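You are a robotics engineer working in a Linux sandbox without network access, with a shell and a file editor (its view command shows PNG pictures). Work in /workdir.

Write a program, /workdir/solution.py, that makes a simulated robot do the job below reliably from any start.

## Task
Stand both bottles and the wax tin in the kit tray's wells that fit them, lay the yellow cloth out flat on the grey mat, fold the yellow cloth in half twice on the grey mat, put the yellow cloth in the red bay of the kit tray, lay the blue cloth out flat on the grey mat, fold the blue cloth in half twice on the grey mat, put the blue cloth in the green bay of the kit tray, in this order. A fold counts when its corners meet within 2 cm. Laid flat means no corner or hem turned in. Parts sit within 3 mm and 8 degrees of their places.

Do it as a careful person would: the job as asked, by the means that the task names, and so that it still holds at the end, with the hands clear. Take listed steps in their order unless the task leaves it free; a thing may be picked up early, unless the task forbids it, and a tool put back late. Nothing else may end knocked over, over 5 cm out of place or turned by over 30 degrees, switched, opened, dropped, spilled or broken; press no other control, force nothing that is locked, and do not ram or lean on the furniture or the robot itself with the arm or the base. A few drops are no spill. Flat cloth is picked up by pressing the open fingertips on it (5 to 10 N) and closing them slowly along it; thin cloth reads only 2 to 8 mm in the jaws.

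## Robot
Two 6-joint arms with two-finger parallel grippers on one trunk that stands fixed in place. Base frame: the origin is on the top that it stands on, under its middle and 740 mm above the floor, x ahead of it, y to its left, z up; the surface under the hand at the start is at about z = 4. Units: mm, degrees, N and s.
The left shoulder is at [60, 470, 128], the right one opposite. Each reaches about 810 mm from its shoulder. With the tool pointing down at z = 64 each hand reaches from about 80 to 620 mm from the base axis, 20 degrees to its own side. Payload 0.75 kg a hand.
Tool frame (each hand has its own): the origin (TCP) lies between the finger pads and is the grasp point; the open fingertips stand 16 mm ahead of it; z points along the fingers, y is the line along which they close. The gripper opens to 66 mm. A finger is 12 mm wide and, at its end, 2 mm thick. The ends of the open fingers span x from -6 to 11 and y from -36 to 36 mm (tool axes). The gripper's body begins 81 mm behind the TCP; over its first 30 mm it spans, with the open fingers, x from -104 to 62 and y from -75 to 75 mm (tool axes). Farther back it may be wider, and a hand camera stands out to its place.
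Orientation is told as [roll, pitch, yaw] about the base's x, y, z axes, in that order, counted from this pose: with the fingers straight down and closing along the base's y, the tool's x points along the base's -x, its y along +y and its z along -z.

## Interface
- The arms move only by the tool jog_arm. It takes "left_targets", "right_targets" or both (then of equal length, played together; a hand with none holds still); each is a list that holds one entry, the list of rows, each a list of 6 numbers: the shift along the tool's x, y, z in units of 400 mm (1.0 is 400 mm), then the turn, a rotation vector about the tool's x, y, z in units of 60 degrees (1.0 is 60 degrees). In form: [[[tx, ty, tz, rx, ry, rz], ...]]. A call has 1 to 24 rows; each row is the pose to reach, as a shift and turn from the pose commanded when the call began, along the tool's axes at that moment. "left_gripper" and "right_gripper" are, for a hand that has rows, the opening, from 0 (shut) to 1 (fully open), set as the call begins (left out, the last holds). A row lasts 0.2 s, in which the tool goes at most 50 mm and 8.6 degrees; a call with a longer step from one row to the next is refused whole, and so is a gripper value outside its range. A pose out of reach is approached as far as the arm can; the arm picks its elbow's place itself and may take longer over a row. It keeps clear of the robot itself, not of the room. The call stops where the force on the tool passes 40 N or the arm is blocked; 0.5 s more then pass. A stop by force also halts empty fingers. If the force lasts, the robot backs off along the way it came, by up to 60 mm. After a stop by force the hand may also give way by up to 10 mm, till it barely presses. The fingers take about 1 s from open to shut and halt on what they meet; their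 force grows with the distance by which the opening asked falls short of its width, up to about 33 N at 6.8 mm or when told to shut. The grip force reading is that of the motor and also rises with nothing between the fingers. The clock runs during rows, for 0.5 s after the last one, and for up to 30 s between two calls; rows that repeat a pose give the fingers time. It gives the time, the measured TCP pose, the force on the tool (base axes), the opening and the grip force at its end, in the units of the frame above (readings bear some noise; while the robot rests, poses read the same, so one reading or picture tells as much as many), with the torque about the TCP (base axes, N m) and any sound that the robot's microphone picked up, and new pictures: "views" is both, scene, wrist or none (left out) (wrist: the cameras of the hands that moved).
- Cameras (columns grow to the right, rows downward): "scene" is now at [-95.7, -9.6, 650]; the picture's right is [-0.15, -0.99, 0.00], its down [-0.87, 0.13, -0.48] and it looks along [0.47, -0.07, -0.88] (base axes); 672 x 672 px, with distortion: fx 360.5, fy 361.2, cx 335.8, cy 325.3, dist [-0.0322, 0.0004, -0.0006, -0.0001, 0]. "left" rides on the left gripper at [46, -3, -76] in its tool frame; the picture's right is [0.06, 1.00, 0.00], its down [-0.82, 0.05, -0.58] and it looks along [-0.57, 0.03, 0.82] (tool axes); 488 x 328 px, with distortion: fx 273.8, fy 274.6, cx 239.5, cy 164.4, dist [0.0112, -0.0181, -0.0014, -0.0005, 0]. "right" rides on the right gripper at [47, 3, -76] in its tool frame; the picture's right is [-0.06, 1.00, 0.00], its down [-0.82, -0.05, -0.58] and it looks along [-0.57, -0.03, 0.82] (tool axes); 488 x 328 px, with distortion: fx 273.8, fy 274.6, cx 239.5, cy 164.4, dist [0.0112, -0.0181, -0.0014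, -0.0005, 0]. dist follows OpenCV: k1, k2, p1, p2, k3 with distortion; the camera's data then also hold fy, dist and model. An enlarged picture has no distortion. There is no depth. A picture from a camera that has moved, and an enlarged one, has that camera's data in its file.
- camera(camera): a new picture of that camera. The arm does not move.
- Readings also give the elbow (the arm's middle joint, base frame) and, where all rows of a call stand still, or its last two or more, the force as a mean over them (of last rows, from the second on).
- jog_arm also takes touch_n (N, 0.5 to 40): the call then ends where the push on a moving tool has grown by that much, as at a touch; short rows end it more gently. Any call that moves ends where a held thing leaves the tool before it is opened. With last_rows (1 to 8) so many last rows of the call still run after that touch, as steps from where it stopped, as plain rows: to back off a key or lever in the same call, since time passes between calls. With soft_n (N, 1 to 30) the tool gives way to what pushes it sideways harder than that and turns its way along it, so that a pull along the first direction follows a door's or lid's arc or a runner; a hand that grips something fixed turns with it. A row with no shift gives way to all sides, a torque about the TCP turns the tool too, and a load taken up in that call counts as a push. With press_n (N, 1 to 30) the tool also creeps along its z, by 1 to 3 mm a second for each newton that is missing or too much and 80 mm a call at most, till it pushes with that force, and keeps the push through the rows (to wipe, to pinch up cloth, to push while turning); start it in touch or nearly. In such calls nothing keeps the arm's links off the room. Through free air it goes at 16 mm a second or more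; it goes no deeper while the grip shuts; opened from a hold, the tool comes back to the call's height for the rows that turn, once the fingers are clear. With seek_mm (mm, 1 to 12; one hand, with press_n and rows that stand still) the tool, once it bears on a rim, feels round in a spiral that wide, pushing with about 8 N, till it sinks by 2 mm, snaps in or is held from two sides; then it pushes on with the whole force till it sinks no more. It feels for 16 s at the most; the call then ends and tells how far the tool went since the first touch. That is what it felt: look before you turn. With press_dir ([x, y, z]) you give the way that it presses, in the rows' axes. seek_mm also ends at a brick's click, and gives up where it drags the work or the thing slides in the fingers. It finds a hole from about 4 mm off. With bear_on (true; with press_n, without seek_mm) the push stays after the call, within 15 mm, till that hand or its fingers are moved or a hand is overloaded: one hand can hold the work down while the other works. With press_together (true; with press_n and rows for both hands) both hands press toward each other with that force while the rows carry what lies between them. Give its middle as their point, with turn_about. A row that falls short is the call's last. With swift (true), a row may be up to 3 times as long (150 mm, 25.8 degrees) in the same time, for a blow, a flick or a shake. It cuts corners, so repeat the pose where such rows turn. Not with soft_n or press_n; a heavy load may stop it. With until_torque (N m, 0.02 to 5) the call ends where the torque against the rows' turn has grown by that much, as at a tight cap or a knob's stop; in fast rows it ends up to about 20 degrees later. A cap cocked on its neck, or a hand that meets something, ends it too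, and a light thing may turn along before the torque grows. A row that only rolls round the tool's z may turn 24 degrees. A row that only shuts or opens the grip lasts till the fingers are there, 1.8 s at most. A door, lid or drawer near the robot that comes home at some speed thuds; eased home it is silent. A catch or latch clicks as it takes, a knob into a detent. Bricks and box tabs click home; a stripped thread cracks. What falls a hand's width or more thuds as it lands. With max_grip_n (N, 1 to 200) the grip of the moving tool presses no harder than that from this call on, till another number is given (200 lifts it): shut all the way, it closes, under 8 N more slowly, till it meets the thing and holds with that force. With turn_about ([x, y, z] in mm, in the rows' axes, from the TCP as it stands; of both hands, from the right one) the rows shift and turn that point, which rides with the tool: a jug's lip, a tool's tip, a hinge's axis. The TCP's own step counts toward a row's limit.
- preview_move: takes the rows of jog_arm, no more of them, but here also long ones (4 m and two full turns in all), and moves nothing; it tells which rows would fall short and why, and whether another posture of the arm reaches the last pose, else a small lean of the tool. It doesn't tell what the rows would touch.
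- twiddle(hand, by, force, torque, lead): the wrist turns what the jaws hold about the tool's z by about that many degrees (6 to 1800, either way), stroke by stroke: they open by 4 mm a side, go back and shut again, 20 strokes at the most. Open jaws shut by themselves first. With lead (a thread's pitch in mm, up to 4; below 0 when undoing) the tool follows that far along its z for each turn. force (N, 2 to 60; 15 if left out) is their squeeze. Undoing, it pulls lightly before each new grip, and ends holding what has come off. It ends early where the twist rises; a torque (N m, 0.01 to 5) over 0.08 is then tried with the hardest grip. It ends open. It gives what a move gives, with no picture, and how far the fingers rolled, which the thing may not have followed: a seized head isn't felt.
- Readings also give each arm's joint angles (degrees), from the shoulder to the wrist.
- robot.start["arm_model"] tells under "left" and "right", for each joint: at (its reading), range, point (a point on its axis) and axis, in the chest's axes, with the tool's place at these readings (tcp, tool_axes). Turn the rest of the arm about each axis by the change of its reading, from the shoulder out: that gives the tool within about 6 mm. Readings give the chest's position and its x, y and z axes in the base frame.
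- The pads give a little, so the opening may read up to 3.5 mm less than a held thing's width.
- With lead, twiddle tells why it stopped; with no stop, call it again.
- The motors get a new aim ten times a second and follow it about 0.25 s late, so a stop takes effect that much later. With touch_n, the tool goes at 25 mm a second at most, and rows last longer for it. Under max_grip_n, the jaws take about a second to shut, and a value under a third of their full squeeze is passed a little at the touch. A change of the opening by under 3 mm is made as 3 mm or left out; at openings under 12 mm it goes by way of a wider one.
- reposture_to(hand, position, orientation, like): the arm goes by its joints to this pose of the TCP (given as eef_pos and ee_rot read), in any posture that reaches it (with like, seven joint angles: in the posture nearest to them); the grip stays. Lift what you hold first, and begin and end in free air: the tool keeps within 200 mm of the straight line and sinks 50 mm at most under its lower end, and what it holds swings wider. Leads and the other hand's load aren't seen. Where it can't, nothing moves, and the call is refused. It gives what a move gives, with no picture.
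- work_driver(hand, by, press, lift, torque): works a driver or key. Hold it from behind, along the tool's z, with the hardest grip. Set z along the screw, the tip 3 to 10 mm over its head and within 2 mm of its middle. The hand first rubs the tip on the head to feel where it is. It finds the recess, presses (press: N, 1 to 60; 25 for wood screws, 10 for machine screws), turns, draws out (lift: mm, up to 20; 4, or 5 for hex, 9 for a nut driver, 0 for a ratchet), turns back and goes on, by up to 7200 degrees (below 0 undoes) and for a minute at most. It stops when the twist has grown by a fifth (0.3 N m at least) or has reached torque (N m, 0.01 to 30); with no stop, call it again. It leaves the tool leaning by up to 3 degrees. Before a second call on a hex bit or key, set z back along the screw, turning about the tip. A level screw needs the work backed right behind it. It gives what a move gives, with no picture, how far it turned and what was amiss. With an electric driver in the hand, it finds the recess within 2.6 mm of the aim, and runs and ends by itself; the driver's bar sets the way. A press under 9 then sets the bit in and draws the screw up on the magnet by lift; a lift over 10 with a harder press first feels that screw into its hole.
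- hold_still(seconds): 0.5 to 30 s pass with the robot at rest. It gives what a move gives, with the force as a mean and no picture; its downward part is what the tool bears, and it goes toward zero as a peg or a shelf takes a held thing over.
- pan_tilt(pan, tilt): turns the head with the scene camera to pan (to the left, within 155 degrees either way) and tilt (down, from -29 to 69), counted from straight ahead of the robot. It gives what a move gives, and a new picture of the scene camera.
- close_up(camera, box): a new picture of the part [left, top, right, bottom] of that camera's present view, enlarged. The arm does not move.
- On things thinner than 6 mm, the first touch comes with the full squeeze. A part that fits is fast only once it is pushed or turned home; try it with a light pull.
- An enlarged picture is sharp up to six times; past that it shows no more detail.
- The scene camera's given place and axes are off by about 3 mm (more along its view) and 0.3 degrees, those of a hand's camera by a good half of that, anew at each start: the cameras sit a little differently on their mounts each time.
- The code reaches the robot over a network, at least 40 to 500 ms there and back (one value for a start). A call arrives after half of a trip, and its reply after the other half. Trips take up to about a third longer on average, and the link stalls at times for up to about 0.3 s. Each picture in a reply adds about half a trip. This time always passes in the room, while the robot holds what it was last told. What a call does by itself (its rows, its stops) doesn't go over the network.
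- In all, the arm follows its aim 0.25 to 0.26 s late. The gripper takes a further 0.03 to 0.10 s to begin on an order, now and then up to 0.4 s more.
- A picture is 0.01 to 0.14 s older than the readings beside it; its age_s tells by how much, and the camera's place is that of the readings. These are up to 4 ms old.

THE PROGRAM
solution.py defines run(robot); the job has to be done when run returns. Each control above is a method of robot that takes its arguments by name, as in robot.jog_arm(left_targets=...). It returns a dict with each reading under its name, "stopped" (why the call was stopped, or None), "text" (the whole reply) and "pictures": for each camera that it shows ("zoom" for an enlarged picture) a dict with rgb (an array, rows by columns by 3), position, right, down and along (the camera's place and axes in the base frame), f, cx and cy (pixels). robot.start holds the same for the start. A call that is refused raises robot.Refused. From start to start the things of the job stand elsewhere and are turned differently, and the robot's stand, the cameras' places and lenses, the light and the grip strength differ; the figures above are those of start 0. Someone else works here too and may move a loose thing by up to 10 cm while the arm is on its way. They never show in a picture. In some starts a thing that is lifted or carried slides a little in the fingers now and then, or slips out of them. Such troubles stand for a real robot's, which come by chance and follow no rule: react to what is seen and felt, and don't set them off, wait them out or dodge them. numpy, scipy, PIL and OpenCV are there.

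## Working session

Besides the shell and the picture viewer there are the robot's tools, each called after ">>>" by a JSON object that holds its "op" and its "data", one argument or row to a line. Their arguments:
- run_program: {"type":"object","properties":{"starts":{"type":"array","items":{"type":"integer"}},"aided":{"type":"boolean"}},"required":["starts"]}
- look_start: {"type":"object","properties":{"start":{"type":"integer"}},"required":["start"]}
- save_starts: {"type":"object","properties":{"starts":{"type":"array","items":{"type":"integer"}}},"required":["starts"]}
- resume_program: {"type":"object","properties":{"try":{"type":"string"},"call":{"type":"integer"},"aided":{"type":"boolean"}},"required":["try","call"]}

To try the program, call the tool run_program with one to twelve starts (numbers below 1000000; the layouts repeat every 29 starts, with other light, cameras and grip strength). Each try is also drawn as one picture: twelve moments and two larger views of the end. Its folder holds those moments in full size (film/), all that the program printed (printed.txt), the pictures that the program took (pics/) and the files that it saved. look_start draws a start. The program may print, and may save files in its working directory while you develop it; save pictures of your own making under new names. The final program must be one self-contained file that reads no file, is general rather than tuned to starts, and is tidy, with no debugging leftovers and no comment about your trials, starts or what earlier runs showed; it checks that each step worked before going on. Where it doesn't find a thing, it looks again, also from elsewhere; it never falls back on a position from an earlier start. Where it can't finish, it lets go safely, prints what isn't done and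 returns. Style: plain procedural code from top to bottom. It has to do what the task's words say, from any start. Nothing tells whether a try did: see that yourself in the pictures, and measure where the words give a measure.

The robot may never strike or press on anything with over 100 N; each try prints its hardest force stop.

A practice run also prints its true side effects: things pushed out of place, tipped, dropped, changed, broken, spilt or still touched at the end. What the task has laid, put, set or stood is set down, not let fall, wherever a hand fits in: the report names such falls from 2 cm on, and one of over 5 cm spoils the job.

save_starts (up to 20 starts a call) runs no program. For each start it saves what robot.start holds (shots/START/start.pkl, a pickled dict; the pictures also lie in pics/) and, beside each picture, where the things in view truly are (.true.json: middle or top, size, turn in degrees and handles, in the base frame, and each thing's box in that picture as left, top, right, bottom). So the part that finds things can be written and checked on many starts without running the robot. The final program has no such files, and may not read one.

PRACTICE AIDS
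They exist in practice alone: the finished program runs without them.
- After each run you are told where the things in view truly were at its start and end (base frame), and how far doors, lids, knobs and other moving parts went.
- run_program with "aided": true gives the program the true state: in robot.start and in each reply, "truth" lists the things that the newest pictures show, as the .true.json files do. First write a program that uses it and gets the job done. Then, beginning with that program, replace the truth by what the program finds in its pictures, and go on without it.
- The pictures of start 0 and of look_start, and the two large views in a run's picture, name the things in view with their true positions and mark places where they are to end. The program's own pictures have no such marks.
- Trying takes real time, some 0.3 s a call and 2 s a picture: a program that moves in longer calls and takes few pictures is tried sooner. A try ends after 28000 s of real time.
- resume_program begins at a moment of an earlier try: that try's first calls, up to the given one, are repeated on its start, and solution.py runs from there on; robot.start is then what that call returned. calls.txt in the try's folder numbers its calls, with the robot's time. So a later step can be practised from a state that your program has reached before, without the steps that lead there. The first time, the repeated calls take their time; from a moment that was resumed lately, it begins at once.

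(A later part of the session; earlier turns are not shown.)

```bash
cd /workdir && wc -l src/*.py && cat src/p7_fold.py
```

```text
  320 src/p1_base.py
  341 src/p2_sight.py
  323 src/p3_items.py
  188 src/p4_cloth.py
  237 src/p5_hold.py
  241 src/p6_spread.py
  217 src/p7_fold.py
   29 src/p9_run.py
 1896 total


# ---------------------------------------------------------------- folding and stowing a cloth

def span_along(shape, place, way):
    """How far the cloth reaches from place along way, backward and forward."""
    offset = shape["outline"] - place
    along = offset[np.abs(cross(way, offset)) < 6] @ way
    if not len(along):
        raise Setback("the cloth is not where it was")
    return np.array([np.median(along[along < along.min() + 10]), np.median(along[along > along.max() - 10])])


def edge_at(shape, place, inward):
    """Where the line through place along inward enters the cloth."""
    return place + inward * span_along(shape, place, inward)[0]


def fold_flat(shape):
    """Lift the flat cloth by its middle line, so that its halves hang together, and draw it down with the fold toward the robot."""
    near_left, near_right, far_right, far_left = shape["corners"]
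    back = unit(near_left + near_right - far_left - far_right)
    middles = {"left": (near_left + far_left) / 2, "right": (near_right + far_right) / 2}
    inwards = {hand: unit(middles[other] - middles[hand]) for hand, other in zip(HANDS, HANDS[::-1])}
    places = {hand: edge_at(shape, middles[hand], inwards[hand]) + 14 * inwards[hand] for hand in HANDS}
    grips = {hand: pinch_pose(hand, places[hand], heading(-inwards[hand])) for hand in HANDS}
    if any(p is None for p in grips.values()):
        raise Setback("out of reach")
    pleat, ahead = 36, np.array([1.0, 0.0])
    middle, half, turn = np.mean(list(places.values()), 0), distance(*places.values()) / 2, wrap(180 - heading(back))

    def held(centre, z, share=1.0, tilt=0.0):
        return holding_poses({hand: np.r_[centre + SIDE[hand] * half * toward(90 - (1 - share) * turn), MAT_TOP + z] for hand in HANDS},
                             {hand: p[3] + share * turn - SIDE[hand] * tilt / 2 for hand, p in grips.items()}, dict.fromkeys(HANDS, tilt * ahead))

    hang = (CLOTH_SIZE - pleat) / 2 - 1.5
    end = np.array([max(state["mat"][0] - 138, 225), max(state["mat"][1] - 26, -70)])
    start = end + (hang + 70) * ahead
    downs = held(end, 9, 1, 25)
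    pinch(grips, dict.fromkeys(HANDS, pleat), dict.fromkeys(HANDS, back), 10, 0, (0,))
    carry(held(middle, 70, 0), pace=15)
    for hand in HANDS:
        resync(hand)
    carry(held(middle, hang + 45, 0), held(start + 8 * ahead, hang + 45), pace=15, rest=2)
    for hand in HANDS:
        resync(hand)
    carry(held(start, hang + 16), held(end + (hang + 8) * ahead, hang - 16), held(end + 0.64 * hang * ahead, 0.6 * hang, 1, 8),
          held(end + 32 * ahead, 34, 1, 18), raised(downs, 12), pace=15)
    set_down(downs, dict.fromkeys(HANDS, ahead), 20)


def scooping_pose(edge, inward, depth):
    """The right hand's pose with one fingertip off the edge of a folded cloth and the other so far inside it."""
    p = pinch_pose("right", edge + inward * (depth - 8) / 2, heading(inward) + 90)
    if p is None:
        raise Setback("out of reach")
    return p


def scoop(p, inward, depth, rake):
    """Take all layers of an edge, with the hand raked so that its outer finger bears on the mat."""
    pinch({"right": shifted(p, np.r_[0, 0, 0, 0, rake * inward])}, {"right": depth + 8}, {"right": inward}, 10, 1, (0,))
    if gap("right") < 1.85:
        raise Setback("the layers were not caught together")


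def hold_down(place):
    """Press the left hand's closed fingers on the cloth, leaning clear of the right hand."""
    ways = [tip_pose(np.r_[place, MAT_TOP + 3], -12, lean * toward(-92)) for lean in (36, 39, 42)]
    p = max(ways, key=lambda p: min(clearance({"left": p, "right": state["aim"]["right"]}), 16))
    if travel({"left": shifted(p, [0, 70, 70])}, {"left": 0}):
        raise Setback("the way was blocked")
    resync("left")
    move({"left": shifted(p, [0, 24, 36])})
    touch_down({"left": p}, (14,), 3)
    press(["left"], 3, force=9, bear_on=True)


def fold_again(shape, again):
    """Lay the left end of the folded cloth on its right end, hold the fold down and stroke the top hem flat."""
    near_left, near_right, far_right, far_left = shape["corners"]
    inset, depth, across = 53, 34 + 5 * again, unit(near_right - far_right)
    start, end = far_left + inset * unit(near_left - far_left), far_right + inset * across
    way = unit(end - start)
    start, end = edge_at(shape, start, way), edge_at(shape, end, -way)
    p = scooping_pose(start, way, depth)
    scoop(p, way, depth, 2.3 + again)
    held = start + depth * way
    goal = end - (depth + 18) * way + ((tip_of(where("right"))[:2] - held) @ across - 2) * across

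    def leaning(place, z, share=1.0):
        return {"right": holding_pose("right", np.r_[place, MAT_TOP + z], p[3], -28 * share * way, p[4:])}

    down = leaning(goal, 14)
    carry(*[leaning(held + (1 - np.cos(np.pi * share)) / 2 * (goal - held), 6 + 0.44 * distance(held, goal) * np.sin(np.pi * share),
                    np.clip(2 * share - 0.5, 0, 1)) for share in (0.12, 0.25, 0.37, 0.5, 0.63, 0.75)], raised(down, 19), pace=15)
    descend(down, (8, 0))
    hold_down((start + end) / 2 + 20 * way + (98 - inset) * across)
    stay(down, 3, {"right": 20})
    glide(down, {"right": (depth + 10) * way})
    rise(down, 32)
    stroke = {"right": holding_pose("right", np.r_[end - (inset - 16) * across - 50 * way, MAT_TOP + 6], p[3], -28 * way)}
    move(raised(stroke, 32), gaps={"right": 0})
    descend(stroke, (8, 0))
    glide(stroke, {"right": 46 * way - 2 * across})
    press(["right"], 4, force=3)
    rise(down, 14)
    resync("left")
    rise(HANDS, 70)


def stow(shape, felt, again):
    """Lift the folded cloth by all its hems beside the open corner, turn it round and draw it into its bay over the far rim."""
    near_left, near_right, far_right, far_left = shape["corners"]
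    way, aside, depth = unit(near_left + near_right - far_left - far_right), 32, 46 + 4 * again
    line = shape["corners"].mean(0) + aside * unit(near_right + far_right - near_left - far_left)
    hem, tail = edge_at(shape, line, way), edge_at(shape, line, -way)
    p = scooping_pose(hem, way, depth)
    hang, ahead = distance(hem, tail) - depth, toward(state["tray"][2])
    drop, turn = np.hypot(hang, CLOTH_SIZE / 4 + aside) - 13, (heading(ahead) - heading(way)) % 360
    middle = placed(np.add(BAYS[felt], [0, aside - 2]), state["tray"])
    rim, end = middle + (BAY_SIZE[0] / 2 + 4) * ahead, middle + (distance(hem, tail) / 2 - hang) * ahead

    def hanging(place, z, share=1.0, tilt=25):
        return {"right": holding_pose("right", np.r_[place, z], p[3] + share * turn, tilt * toward(heading(way) + share * turn))}

    down = hanging(end, TRAY_FLOOR + 12)
    legs = [[hanging(tail - (hang + 3) * toward(angle)[0] * way, MAT_TOP + 4 + hang * toward(angle)[1], 0, angle / 3.6) for angle in (18, 40, 60)]
            + [hanging(tail - 25 * way, drop + 50, 0)],
            [hanging(tail + share * (rim + 32 * ahead - tail), drop + 52, share) for share in (0.25, 0.5, 0.75, 1)],
            [hanging(rim + 26 * ahead, drop + 14), hanging(rim - 12 * ahead, drop), hanging(rim - 0.55 * hang * ahead, 0.65 * drop),
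             hanging(end + 24 * ahead, 40), raised(down, 14)]]
    scoop(p, way, depth, 3.8 + again)
    for leg in legs:
        carry(*leg, pace=13)
        resync("right")
    set_down(down, {"right": ahead}, 32, 24)


def smooth_corner(tip):
    """Stroke over the open corner of a cloth in its bay, just clear of the layers, and press it down."""
    inward = tip["inward"]
    stroking = raised({"right": flat_pinch("right", tip["place"] + 55 * inward, inward)}, TRAY_FLOOR + OPTION["high"])
    if travel(raised(stroking, 60), {"right": 16}):
        raise Setback("the way was blocked")
    descend(stroking, (20, 7, 0))
    glide(stroking, {"right": -38 * inward})
    press(["right"], 6, force=9)
    rise(["right"], 70)


def see_folded(colour, folds, leeway):
    """The shape of a cloth that lies on the mat with so many folds: one clean rectangle, with no layer jutting out or turned back."""
    shape, sides = cloth_on_table(colour, 1 + 2 * folds), np.tile([CLOTH_SIZE / folds, CLOTH_SIZE / 2], 2) + 1.5
    if not (shape and np.abs(shape["sides"] - sides).max() < 14 * leeway and shape["ragged"] < 9 * leeway
            and shape["missing"].max() < 16 * leeway and on_mat(shape["corners"], -6 * leeway)):
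        raise Setback("the fold is not even")
    return shape


def check_corners(colour, halved, quartered, leeway):
    """The corners of a twice folded cloth have to meet, and the upper layers must not overhang and hide the lower ones."""
    tip = corner_tips(quartered)[2]
    if (halved["corners"][2] - tip["place"]) @ unit(quartered["corners"][3] - tip["place"]) > 6 * leeway ** 2:
        raise Setback("the upper layers overhang")
    if corner_spread(hand_zoom(tip["place"], 135) or quartered["camera"], colour, tip) > 25 * leeway:
        raise Setback("the corners do not meet")


def see_stowed(colour, felt):
    """The open corner of a cloth that lies folded within its bay, and how far apart its layers' corners are."""
    shape = cloth_on_tray(colour, [felt])
    if not (shape and abs(shape["area"] / CLOTH_SIZE ** 2 - 0.25) < 0.05 and shape["ragged"] < 14
            and np.all(np.abs(in_tray(shape["outline"]) - BAYS[felt]) < np.array(BAY_SIZE) / 2 + 3)):
        return None, CLOTH_SIZE
    tip = corner_tips(shape)[0]
    return tip, corner_spread(shape["camera"], colour, tip)


def fold_and_stow(colour, felt, doubled, leeway):
    """Spread, fold and stow a cloth. A step that goes wrong is tried again as long as the cloth still lies as it did."""
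    fold_flat(spread(colour, doubled))
    for again in range(3):
        halved = see_folded(colour, 1, leeway)
        try:
            fold_again(halved, again)
            break
        except Setback:
            let_go()
    for again in range(3):
        quartered = see_folded(colour, 2, leeway)
        locate_tray()
        check_corners(colour, halved, quartered, leeway)
        try:
            stow(quartered, felt, again)
            break
        except Setback:
            let_go()
    tip, apart = see_stowed(colour, felt)
    for _ in range(2):
        if OPTION["least"] < apart < 36:
            smooth_corner(tip)
            tip, apart = see_stowed(colour, felt)
    if apart > 17 * leeway:
        raise Setback("the cloth does not lie neatly in its bay")


def put_cloth_away(colour, felt, due):
    """Go through the steps for one cloth, from the beginning again if its corners do not meet. The checks ease as time runs short."""
    doubled = False
    while not doubled or state["reply"]["time"] < due:
        try:
            return fold_and_stow(colour, felt, doubled, np.interp(state["reply"]["time"], [due - 1300, due], [1, 1.8]))
        except (Setback, state["robot"].Refused):
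            let_go()
        doubled = True
    raise GiveUp(f"the {colour} cloth could not be folded and stowed neatly")
```

```bash
cd /workdir && cat src/p9_run.py && cat dev/e28.py && cat dev/build.sh && cat dev/sim.py
```

```text
# ---------------------------------------------------------------- the job

CLOTHS = {"yellow": RED, "blue": GREEN}
DUE = {"yellow": 4400, "blue": 5300}


def run(robot):
    wake(robot)
    undone = [f"standing the {name} in its well" for name in ITEMS] + [f"folding and stowing the {colour} cloth" for colour in CLOTHS]
    try:
        park(*HANDS)
        survey()
        for hand in ("right", "left"):
            calibrate_hand(hand)
        left_out = stand_items()
        undone = [f"standing the {name} in its well" for name in left_out] + undone[len(ITEMS):]
        for colour, felt in CLOTHS.items():
            put_cloth_away(colour, felt, DUE[colour])
            undone.remove(f"folding and stowing the {colour} cloth")
        undone += [f"keeping the {name} in its well" for name, off in off_wells().items() if off > 4 and name not in left_out]
        undone += [f"keeping the {colour} cloth neat in its bay" for colour, felt in CLOTHS.items() if see_stowed(colour, felt)[1] > 22]
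    except (GiveUp, Setback, robot.Refused) as trouble:
        print("Stopped:", trouble)
        let_go()
        park(*HANDS)
    for step in undone:
        print("Not done:", step)
LIMIT=1000
OPTION={}
def own(colour): return np.array(truth(colour+' cloth')['own_corners'])+state['shift']
def feats(shape): return 'none' if not shape else 'area %.2f %s %s rag %.0f'%(shape['area']/CLOTH_SIZE**2,shape['sides'].round(),shape['missing'].round(),shape['ragged'])
def note(tag,colour):
    if not truth(colour+' cloth'): return
    c=own(colour)[state['order']]; d=lambda i,j,n=3:round(float(np.linalg.norm((c[i]-c[j])[:n])))
    far=[max(d(i,j,n) for i in range(4) for j in range(i)) for n in (2,3)]
    print('   OWN',tag,c.round().astype(int).tolist(),'t=%d'%state['reply']['time'],{'flat':'','one':[d(0,3,2),d(1,2,2)]}.get(tag,far))
def wrapped(f):
    g=globals()[f.__name__[1:]]; globals()[f.__name__[1:]]=lambda *a,**k:f(g,*a,**k)
@wrapped
def _survey(g):
    g(); t=truth('grey mat')
    if t: state['shift']=np.r_[state['mat'][:2]-t['top'][:2],0]
@wrapped
def _find_cloth(g,colour):
    if state['reply']['time']>LIMIT: raise GiveUp('time')
    shape=g(colour); t=truth(colour+' cloth')
    print('   SEEN',colour,feats(shape),'|',t and (t['lies_open'],t['top_z'],own(colour)[:,2].round().tolist())); return shape
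@wrapped
def _spread(g,colour,doubled):
    state['colour']=colour; state['n']=state.get('n',0)+1; OPTION.update(options(state['k'],state['n']))
    print('   CASE',state['k'],colour,' '.join(f'{a}={b}'.replace(' ','') for a,b in OPTION.items()))
    shape=g(colour,doubled)
    if truth(colour+' cloth'):
        c=own(colour); state['order']=[int(np.argmin([distance(p,q) for p in c])) for q in shape['corners']]; note('flat',colour)
    return shape
@wrapped
def _fold_flat(g,*a): print('   FOLD1'); g(*a)
@wrapped
def _fold_again(g,*a): print('   FOLD2'); g(*a)
@wrapped
def _stow(g,*a): print('   STOW'); g(*a)
@wrapped
def _pinch(g,poses,*a):
    try: g(poses,*a)
    finally: print('   PINCH',[(h[0],gap(h)) for h in poses])
@wrapped
def _let_go(g):
    print('   SETBACK',_sys.exc_info()[1]); g()
@wrapped
def _off_wells(g):
    off=g(); print('   OFF',{k:round(float(v),1) for k,v in off.items()},'t=%d'%state['reply']['time']); return off
@wrapped
def _run(g,robot):
    state_k=which(robot); w=globals()['wake']
    def wake2(r): w(r); state['k']=state_k
    globals()['wake']=wake2; g(robot)
def which(robot):
    key=[round(v,1) for v in robot.start['left_eef_pos']]
    return KEYS.index(key) if key in KEYS else int(abs(key[1])*10)%97
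def options(k,n): return {'high':(11,16)[(k+n)%2],'least':-1}
def worst():
    c=own(state['colour'])[:,:2]; return np.linalg.norm(c[:,None]-c,axis=2).max()
@wrapped
def _see_folded(g,colour,folds,leeway):
    tag=('one','two')[folds-1]
    try: shape=g(colour,folds,leeway*(1.3 if folds==2 else 1))
    except Setback: note(tag,colour); print('   NEAT',tag,False); raise
    note(tag,colour); print('   NEAT',tag,True,feats(shape)); return shape
@wrapped
def _corner_spread(g,*a):
    v=g(*a); print('   GAUGE %.0f'%v); return v
@wrapped
def _hand_zoom(g,*a):
    v=g(*a); print('   PEEK two' if v else '   NOPEEK'); return v
@wrapped
def _check_corners(g,colour,halved,quartered,leeway):
    print('   OVER %.0f'%(halved['corners'][2]-quartered['corners'][2])[1]); g(colour,halved,quartered,1.3)
@wrapped
def _see_stowed(g,colour,felt):
    v=g(colour,felt); note('bay',colour); return v
@wrapped
def _smooth_corner(g,tip):
    print('   TAMP',OPTION['high']); g(tip)
@wrapped
def _fold_and_stow(g,colour,felt,doubled,leeway):
    g(colour,felt,doubled,leeway) if colour=='blue' else None
    if colour=='blue': raise Setback('neatly')
    try: g(colour,felt,doubled,leeway)
    except Setback as e:
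        if 'neatly' not in str(e) or worst()>45: raise
#!/bin/bash
# build.sh [dev files]  -> solution.py with harness
cd /workdir
cat src/p*.py "$@" dev/harness.py > solution.py
python3 -m py_compile solution.py && rm -rf __pycache__; date
python3 dev/check.py x
# dry run of planning functions on a logged state
import sys; sys.path.insert(0,'/workdir/dev')
from load import *
exec(src()); OPTION={'high':11,'least':10}
L=log(runs(20)[0]); i=[i for i,d in enumerate(L) if 'do_cloth' in d['stack']][0]
state.update(pickle.loads(L[i-1]['state'])); state['reply']=[d for d in L[:i] if d['what']=='jog_arm'][-1]
import time
BOT=[((110,-89),19,116),((0,-89),14.5,91),((-110,-89),30,42)]
class R:
    rows=0
    def jog_arm(s,**kw):
        r=dict(state['reply'],stopped=None,text='')
        for h in HANDS:
            if h+'_targets' in kw:
                rows=np.array([[0]*6]+kw[h+'_targets'][0]); st=np.linalg.norm(np.diff(rows[:,:3],axis=0),axis=1).max()*400
                rot=Rotation.from_rotvec(rows[:,3:]*60,degrees=True); tu=np.degrees((rot[:-1].inv()*rot[1:]).magnitude()).max()
                assert st<50 and tu<8.6,(st,tu)
                p,a=state['command'][h]; r[h+'_eef_pos']=p+a@rows[-1,:3]*400; r[h+'_ee_rot']=Rotation.from_matrix(a@rot[-1].as_matrix()@FINGERS_DOWN).as_euler('xyz',degrees=True); r[h+'_finger_gap']=2.1; r[h+'_gripper_force']=30; r[h+'_joint angles']=np.insert(inverse(h,r[h+'_eef_pos'],a@rot[-1].as_matrix())[0],2,0)
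                n=len(rows)-1
        old=state['reply']; state['reply']=r; P={h:where(h) for h in HANDS}; state['reply']=old; s.rows+=n
        s.worst=min(s.worst,clearance(P)); s.at=[f.name for f in __import__('traceback').extract_stack()][-5:-1] if s.worst==clearance(P) else getattr(s,'at',0); s.bad+=[(h,P[h].round(),joints_for(h,P[h])[0][3:].round(),round(joints_for(h,P[h])[1])) for h in HANDS if not reachable(h,P[h],0)]
        pts=HAND_POINTS@axes_of(P['right']).T+P['right'][:3]
        for w,rad,top in BOT:
            q=placed(w,state['tray']); s.bot=min(s.bot,np.hypot(np.maximum(np.linalg.norm(pts[:,:2]-q,axis=1)-rad,0),np.maximum(pts[:,2]-top,0)).min())
        return r
state['robot']=R(); held_state=lambda:0
def square(mid,turn=0,half=(126.5,126.5)):
    c=placed(np.array([[-1,1],[-1,-1],[1,-1],[1,1]])*half,np.r_[mid,turn]); o=np.vstack([np.linspace(a,b,int(distance(a,b)),endpoint=False) for a,b in zip(c,np.roll(c,-1,0))])
    return squared_up({'outline':o,'middle':np.array(mid,float),'area':253.**2})
def attempt(name,f):
    r=state['robot']; r.worst=r.bot=999; r.bad=[]; r.rows=0; t=time.time()
    try: f()
    except Setback as e: _p('SETBACK',e)
    park(*HANDS); _p(name,'clear %.0f bottles %.0f'%(r.worst,r.bot),'rows',r.rows,'cpu %.1f'%(time.time()-t),r.bad[:2],r.at if r.worst<12 else '')
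_p=print; print=lambda *a:0; scene_zoom=lambda *a:0
if __name__=='__main__':
  for mat in ((395,-10),(345,-60),(395,-60),(345,-10),(295,-10)):
    state['mat']=np.r_[mat,0.]; state['tray']=np.r_[np.add(mat,[10,-320]),0.]
    for h in HANDS: resync(h)
    m=lay_middle(); _p(state['mat'])
    x=max(state['mat'][0]-148,215)+63; y=max(state['mat'][1]-20,-70)
    if len(sys.argv)<2: attempt('fold1',lambda:fold_flat(square(m,5)))
    for fade in (0,):
      OPTION['fade']=fade
      attempt('fold2',lambda:fold_again(square([x,y],2,(63,126)),0))
    if len(sys.argv)>1: continue
    pk=square([x,y-63],2,(63,63))
    for felt in (RED,GREEN):
      attempt('stow',lambda:stow(pk,felt,0))
      attempt('smooth',lambda:smooth_corner(corner_tips(square(placed(BAYS[felt],state['tray']),0,(63,63)))[0]))
      attempt('back',lambda:take_off_tray(square(placed(BAYS[felt],state['tray']),0,(63,63))))
    attempt('shake',lambda:shake_out(corner_tips(pk)[2:3]))
    attempt('shake',lambda:shake_out(corner_tips(square([x,y],2,(63,126)))[2:3]))
    for k in range(4): attempt('iron',lambda:iron(corner_tips(square(m,3))[k],'left' if k in(0,3) else 'right',60))
```

```bash
cd /workdir && cat src/p1_base.py
```

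```text
"""Stock the care kit: stand the bottles and the tin in their wells, then spread, fold and stow both cloths.

Lengths are in mm and angles in degrees. A hand's pose is [x, y, z, yaw, lean x, lean y]: the place of the
TCP, the heading that its camera faces, and the way that the fingers lean from straight down.
"""
import cv2
import numpy as np
from scipy.ndimage import gaussian_filter1d, minimum_filter1d
from scipy.optimize import least_squares
from scipy.spatial.transform import Rotation

HANDS = ("left", "right")
SIDE = {"left": 1.0, "right": -1.0}
FINGERS_DOWN = np.diag([-1.0, 1.0, -1.0])
REAL_JOINTS = [0, 1, 3, 4, 5, 6]
FULL_GAP = 66.0
TIP = 16.0

state = {}


class GiveUp(Exception):
    """A step cannot be finished."""


class Setback(Exception):
    """A move with cloth went wrong: let go, look again and go on from what is seen."""


# ---------------------------------------------------------------- geometry

def wrap(angle, period=360.0):
    return (angle + period / 2) % period - period / 2


def unit(vector):
    return np.asarray(vector, float) / max(np.linalg.norm(vector), 1e-9)


def heading(vector):
    return np.degrees(np.arctan2(vector[1], vector[0]))


def toward(angle):
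    return np.array([np.cos(np.radians(angle)), np.sin(np.radians(angle))])


def distance(a, b):
    return np.linalg.norm(np.asarray(a, float)[:2] - np.asarray(b, float)[:2])


def turn_y(angle):
    c, s = toward(angle)
    return np.array([[c, 0, s], [0, 1, 0], [-s, 0, c]])


def turn_z(angle):
    c, s = toward(angle)
    return np.array([[c, -s, 0], [s, c, 0], [0, 0, 1]])


def turn_by(vector):
    return cv2.Rodrigues(np.radians(np.asarray(vector, float)))[0]


def pose(place, z, yaw=0.0, lean=(0.0, 0.0)):
    return np.array([place[0], place[1], z, yaw, lean[0], lean[1]], float)


def shifted(p, by):
    return p + np.r_[by, np.zeros(6 - len(by))]


def at_height(p, z):
    return np.r_[p[:2], z, p[3:]]


def axes_of(p):
    return turn_by([p[5], -p[4], 0]) @ turn_z(p[3]) @ FINGERS_DOWN


# ---------------------------------------------------------------- kinematics

def arm_from_model(start, hand):
    """Link lengths of an arm. Its errors (joint zeros, seat, camera mount) are found by calibrate_hand."""
    model = start["arm_model"][hand]
    points = np.array(model["point"])
    upper = points[3] - points[1]
    return {"shoulder": points[1] + start["chest position"],
            "upper": np.linalg.norm(upper),
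            "crook": heading([upper[2], upper[:2] @ toward(-SIDE[hand] * model["at"][0])]) - model["at"][1],
            "fore": np.linalg.norm(points[5] - points[3]),
            "hand": np.linalg.norm(np.array(model["tcp"]) - points[5]),
            "range": np.array(model["range"])[REAL_JOINTS],
            "errors": np.zeros(17)}


def forward(hand, q):
    """Place and axes of the tool that the joint angles q stand for."""
    arm, s = state["arm"][hand], -SIDE[hand]
    waist = turn_z(s * q[0])
    fore = waist @ turn_y(q[1] + q[2])
    axes = fore @ turn_z(s * q[3]) @ turn_y(q[4]) @ turn_z(s * q[5])
    elbow = arm["shoulder"] + arm["upper"] * (waist @ turn_y(q[1] + arm["crook"]))[:, 2]
    return elbow + arm["fore"] * fore[:, 2] + arm["hand"] * axes[:, 2], axes


def inverse(hand, place, axes):
    """Joint angles (elbow up) for a tool pose, and by how much the wrist is within the arm's reach."""
    arm, s = state["arm"][hand], -SIDE[hand]
    wrist = place - arm["hand"] * axes[:, 2] - arm["shoulder"]
    a, b, far = arm["upper"], arm["fore"], np.linalg.norm(wrist)
    slope = np.degrees(np.arccos(wrist[2] / far))
    upper = slope - np.degrees(np.arccos(np.clip((a * a + far * far - b * b) / (2 * a * far), -1, 1)))
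    fore = slope + np.degrees(np.arccos(np.clip((b * b + far * far - a * a) / (2 * b * far), -1, 1)))
    rest = (turn_z(heading(wrist)) @ turn_y(fore)).T @ axes
    q = [s * heading(wrist), upper - arm["crook"], fore - upper + arm["crook"], s * heading(rest[:, 2]),
         np.degrees(np.arccos(np.clip(rest[2, 2], -1, 1))), s * heading([-rest[2, 0], rest[2, 1]])]
    return np.array(q), a + b - far


def true_tool(hand, q, errors=None):
    """Where the tool truly is when the joints read q."""
    arm = state["arm"][hand]
    errors = arm["errors"] if errors is None else errors
    place, axes = forward(hand, q + errors[:6])
    seat = turn_by([errors[9], errors[10], 0])
    return arm["shoulder"] + errors[6:9] + seat @ (place - arm["shoulder"]), seat @ axes


def joints_for(hand, p):
    """The joint readings at which the tool truly has the pose p, and the reach that is left."""
    arm = state["arm"][hand]
    errors = arm["errors"]
    seat = turn_by([errors[9], errors[10], 0])
    place = arm["shoulder"] + seat.T @ (p[:3] - arm["shoulder"] - errors[6:9])
    q, spare = inverse(hand, place, seat.T @ axes_of(p))
    return q - errors[:6], spare


def reachable(hand, p, spare=10.0):
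    q, left_over = joints_for(hand, p)
    limits = state["arm"][hand]["range"]
    return bool(left_over > spare and q[4] > 18 and abs(q[3]) < 95 and abs(q[5]) < 165
                and np.all(q > limits[:, 0] + 4) and np.all(q < limits[:, 1] - 4))


def outward(hand, place):
    """Heading from the hand's shoulder to a place."""
    return heading(np.asarray(place)[:2] - state["arm"][hand]["shoulder"][:2])


def read_tool(hand):
    reply = state["reply"]
    axes = Rotation.from_euler("xyz", reply[hand + "_ee_rot"], degrees=True).as_matrix() @ FINGERS_DOWN
    return np.array(reply[hand + "_eef_pos"], float), axes


def read_joints(hand):
    return inverse(hand, *read_tool(hand))[0]


def pose_at(hand, q):
    """The hand's true pose at the joint readings q."""
    place, axes = true_tool(hand, q)
    lean = unit(axes[:2, 2]) * np.degrees(np.arccos(np.clip(-axes[2, 2], -1, 1)))
    upright = turn_by([-lean[1], lean[0], 0]) @ axes
    return facing(hand, np.r_[place, heading(-upright[:, 0]), lean])


def facing(hand, p):
    """The same pose, with its yaw counted the way round that the wrist can turn."""
    out = outward(hand, p)
    return np.r_[p[:3], out + wrap(p[3] - out), p[4:]]


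def where(hand):
    return pose_at(hand, read_joints(hand))


def gap(hand):
    return state["reply"][hand + "_finger_gap"]


# ---------------------------------------------------------------- motion

def resync(hand):
    """Count the next rows from where the hand has got to."""
    state["command"][hand] = read_tool(hand)
    state["aim"][hand] = where(hand)


def turn_vector(turn):
    return Rotation.from_matrix(turn).as_rotvec(degrees=True)


def rows_for(paths):
    """The place and axes to command for each pose of the paths, with rows put in where a step is too long."""
    rows = [{hand: state["command"][hand] for hand in paths}]
    for poses in zip(*paths.values()):
        last, steps = rows[-1], {}
        for hand, p in zip(paths, poses):
            place, axes = forward(hand, joints_for(hand, p)[0])
            steps[hand] = place - last[hand][0], turn_vector(axes @ last[hand][1].T)
        parts = 1 + int(max(max(np.linalg.norm(shift) / 48, np.linalg.norm(turn) / 8.3) for shift, turn in steps.values()))
        rows += [{hand: (last[hand][0] + share * shift, turn_by(share * turn) @ last[hand][1]) for hand, (shift, turn) in steps.items()}
                 for share in np.arange(1, parts + 1) / parts]
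    return rows[1:]


def follow(paths, gaps=None, **options):
    """Play one pose a row for each hand in paths. Returns why the robot stopped early, or None."""
    views = options.pop("views", None)
    rows = rows_for(paths)
    for first in range(0, len(rows), 24):
        order, batch = dict(options), rows[first:first + 24]
        for hand in paths:
            place, axes = state["command"][hand]
            order[hand + "_targets"] = [[np.r_[axes.T @ (row[hand][0] - place) / 400, turn_vector(axes.T @ row[hand][1]) / 60]
                                         .round(6).tolist() for row in batch]]
            if gaps and hand in gaps:
                order[hand + "_gripper"] = float(np.clip(gaps[hand] / FULL_GAP, 0, 1))
            if "press_n" in options and len(paths) == 1:
                order.setdefault("press_dir", (-axes_of(state["aim"][hand])[2]).round(4).tolist())
        if views and first + 24 >= len(rows):
            order["views"] = views
        state["reply"] = state["robot"].jog_arm(**order)
        stopped = state["reply"]["stopped"] or ("out of reach" if "hand out of reach" in state["reply"]["text"] else None)
        for hand, path in paths.items():
            state["command"][hand], state["aim"][hand] = batch[-1][hand], np.array(path[-1], float)
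            if stopped or "press_n" in options:
                resync(hand)
        if stopped:
            return stopped
    return None


def turn_between(a, b):
    return np.degrees(np.arccos(np.clip((np.trace(axes_of(a).T @ axes_of(b)) - 1) / 2, -1, 1)))


def rows_between(a, b, pace):
    """How many rows the way from one pose to another needs, as a fraction."""
    turn = max(turn_between(a, b), np.hypot(b[3] - a[3], np.linalg.norm(b[4:] - a[4:])))
    return max(np.linalg.norm(b[:3] - a[:3]) / pace, turn / 6.5, 0.01)


def move(routes, pace=40.0, rest=0, gaps=None, **options):
    """Take each hand along straight lines through its poses, pace mm a row; the hands keep in step."""
    routes = {hand: np.vstack([state["aim"][hand], route]) for hand, route in routes.items()}
    paths = {hand: [] for hand in routes}
    for leg in range(len(next(iter(routes.values()))) - 1):
        rows = int(np.ceil(max(rows_between(route[leg], route[leg + 1], pace) for route in routes.values())))
        for hand, route in routes.items():
            paths[hand] += list(np.linspace(route[leg], route[leg + 1], rows + 1)[1:])
    return follow({hand: path + path[-1:] * rest for hand, path in paths.items()}, gaps, **options)


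def stay(hands, rows, gaps=None, **options):
    return follow({hand: [state["aim"][hand]] * rows for hand in hands}, gaps, **options)


def swing_path(hand, goal, rows):
    """Poses from the hand's aim to a goal, joint by joint and never lower than the ends."""
    first, last = joints_for(hand, state["aim"][hand])[0], joints_for(hand, goal)[0]
    roll = state["reply"][hand + "_joint angles"][6]
    first[5] = np.clip(roll + wrap(first[5] - roll), -172, 172)
    path = np.array([pose_at(hand, q) for q in np.linspace(first, last, rows + 1)])
    path[:, 2] = np.maximum(path[:, 2], np.linspace(path[0, 2], path[-1, 2], rows + 1))
    path[0] = state["aim"][hand]
    return path


def swing_paths(goals):
    """Paths on which the hands swing to their goals, one waiting for the other if need be, and whether they keep clear."""
    for rows in (1, 2, 3, 4, 6, 8, 10, 12, 14, 16, 18, 21, 24, 28, 32, 40, 48, 64):
        paths = {hand: swing_path(hand, goal, rows) for hand, goal in goals.items()}
        if all(np.linalg.norm(b[:3] - a[:3]) < 42 and turn_between(a, b) < 6.5 for path in paths.values() for a, b in zip(path, path[1:])):
            break
    if len(goals) == 1:
        return paths, True
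    needed = min(25, clearance(goals) - 4, clearance(state["aim"]) - 4)
    for lag in (0, 4, -4, 8, -8, 16, -16):
        steps = np.clip(np.arange(rows + abs(lag) + 1)[:, None] - [max(lag, 0), max(-lag, 0)], 0, rows)
        if all(clearance({"left": paths["left"][a], "right": paths["right"][b]}) > needed for a, b in steps[1::2]):
            return {hand: paths[hand][steps[:, k]] for k, hand in enumerate(HANDS)}, True
    return paths, False


def travel(goals, gaps=None, **options):
    """Swing the hands to their goals through free air, by way of their own sides where they would meet."""
    paths, clear = swing_paths(goals)
    if not clear:
        aside = {hand: path[len(path) // 2] + [0, 110 * SIDE[hand], 40, 0, 0, 0] for hand, path in paths.items()}
        follow({hand: list(path[1:]) for hand, path in swing_paths(aside)[0].items()}, gaps)
        paths = swing_paths(goals)[0]
    return follow({hand: list(path[1:]) for hand, path in paths.items()}, gaps, **options)


def rest_pose(hand):
    place = state["arm"][hand]["shoulder"][:2] + [180, -30 * SIDE[hand]]
    return pose(place, 270, outward(hand, place))


def park(*hands):
    """Bring the hands out of the scene camera's way."""
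    away = [hand for hand in hands if np.abs(state["aim"][hand] - rest_pose(hand)).max() > 5]
    if away and travel({hand: rest_pose(hand) for hand in away}, dict.fromkeys(away, 44)):
        for hand in 2 * sorted(away, key=lambda hand: -SIDE[hand] * where(hand)[1]):
            move({hand: shifted(state["aim"][hand], [0, 0, np.clip(200 - where(hand)[2], 1, 60)])})
            travel({hand: rest_pose(hand)})


def wake(robot):
    start = robot.start
    state.clear()
    state.update(robot=robot, reply=start, command={}, aim={}, arm={hand: arm_from_model(start, hand) for hand in HANDS})
    state["mount"] = {hand: hand_view(hand, start["pictures"][hand])["mount"] for hand in HANDS}
    for hand in HANDS:
        resync(hand)
```

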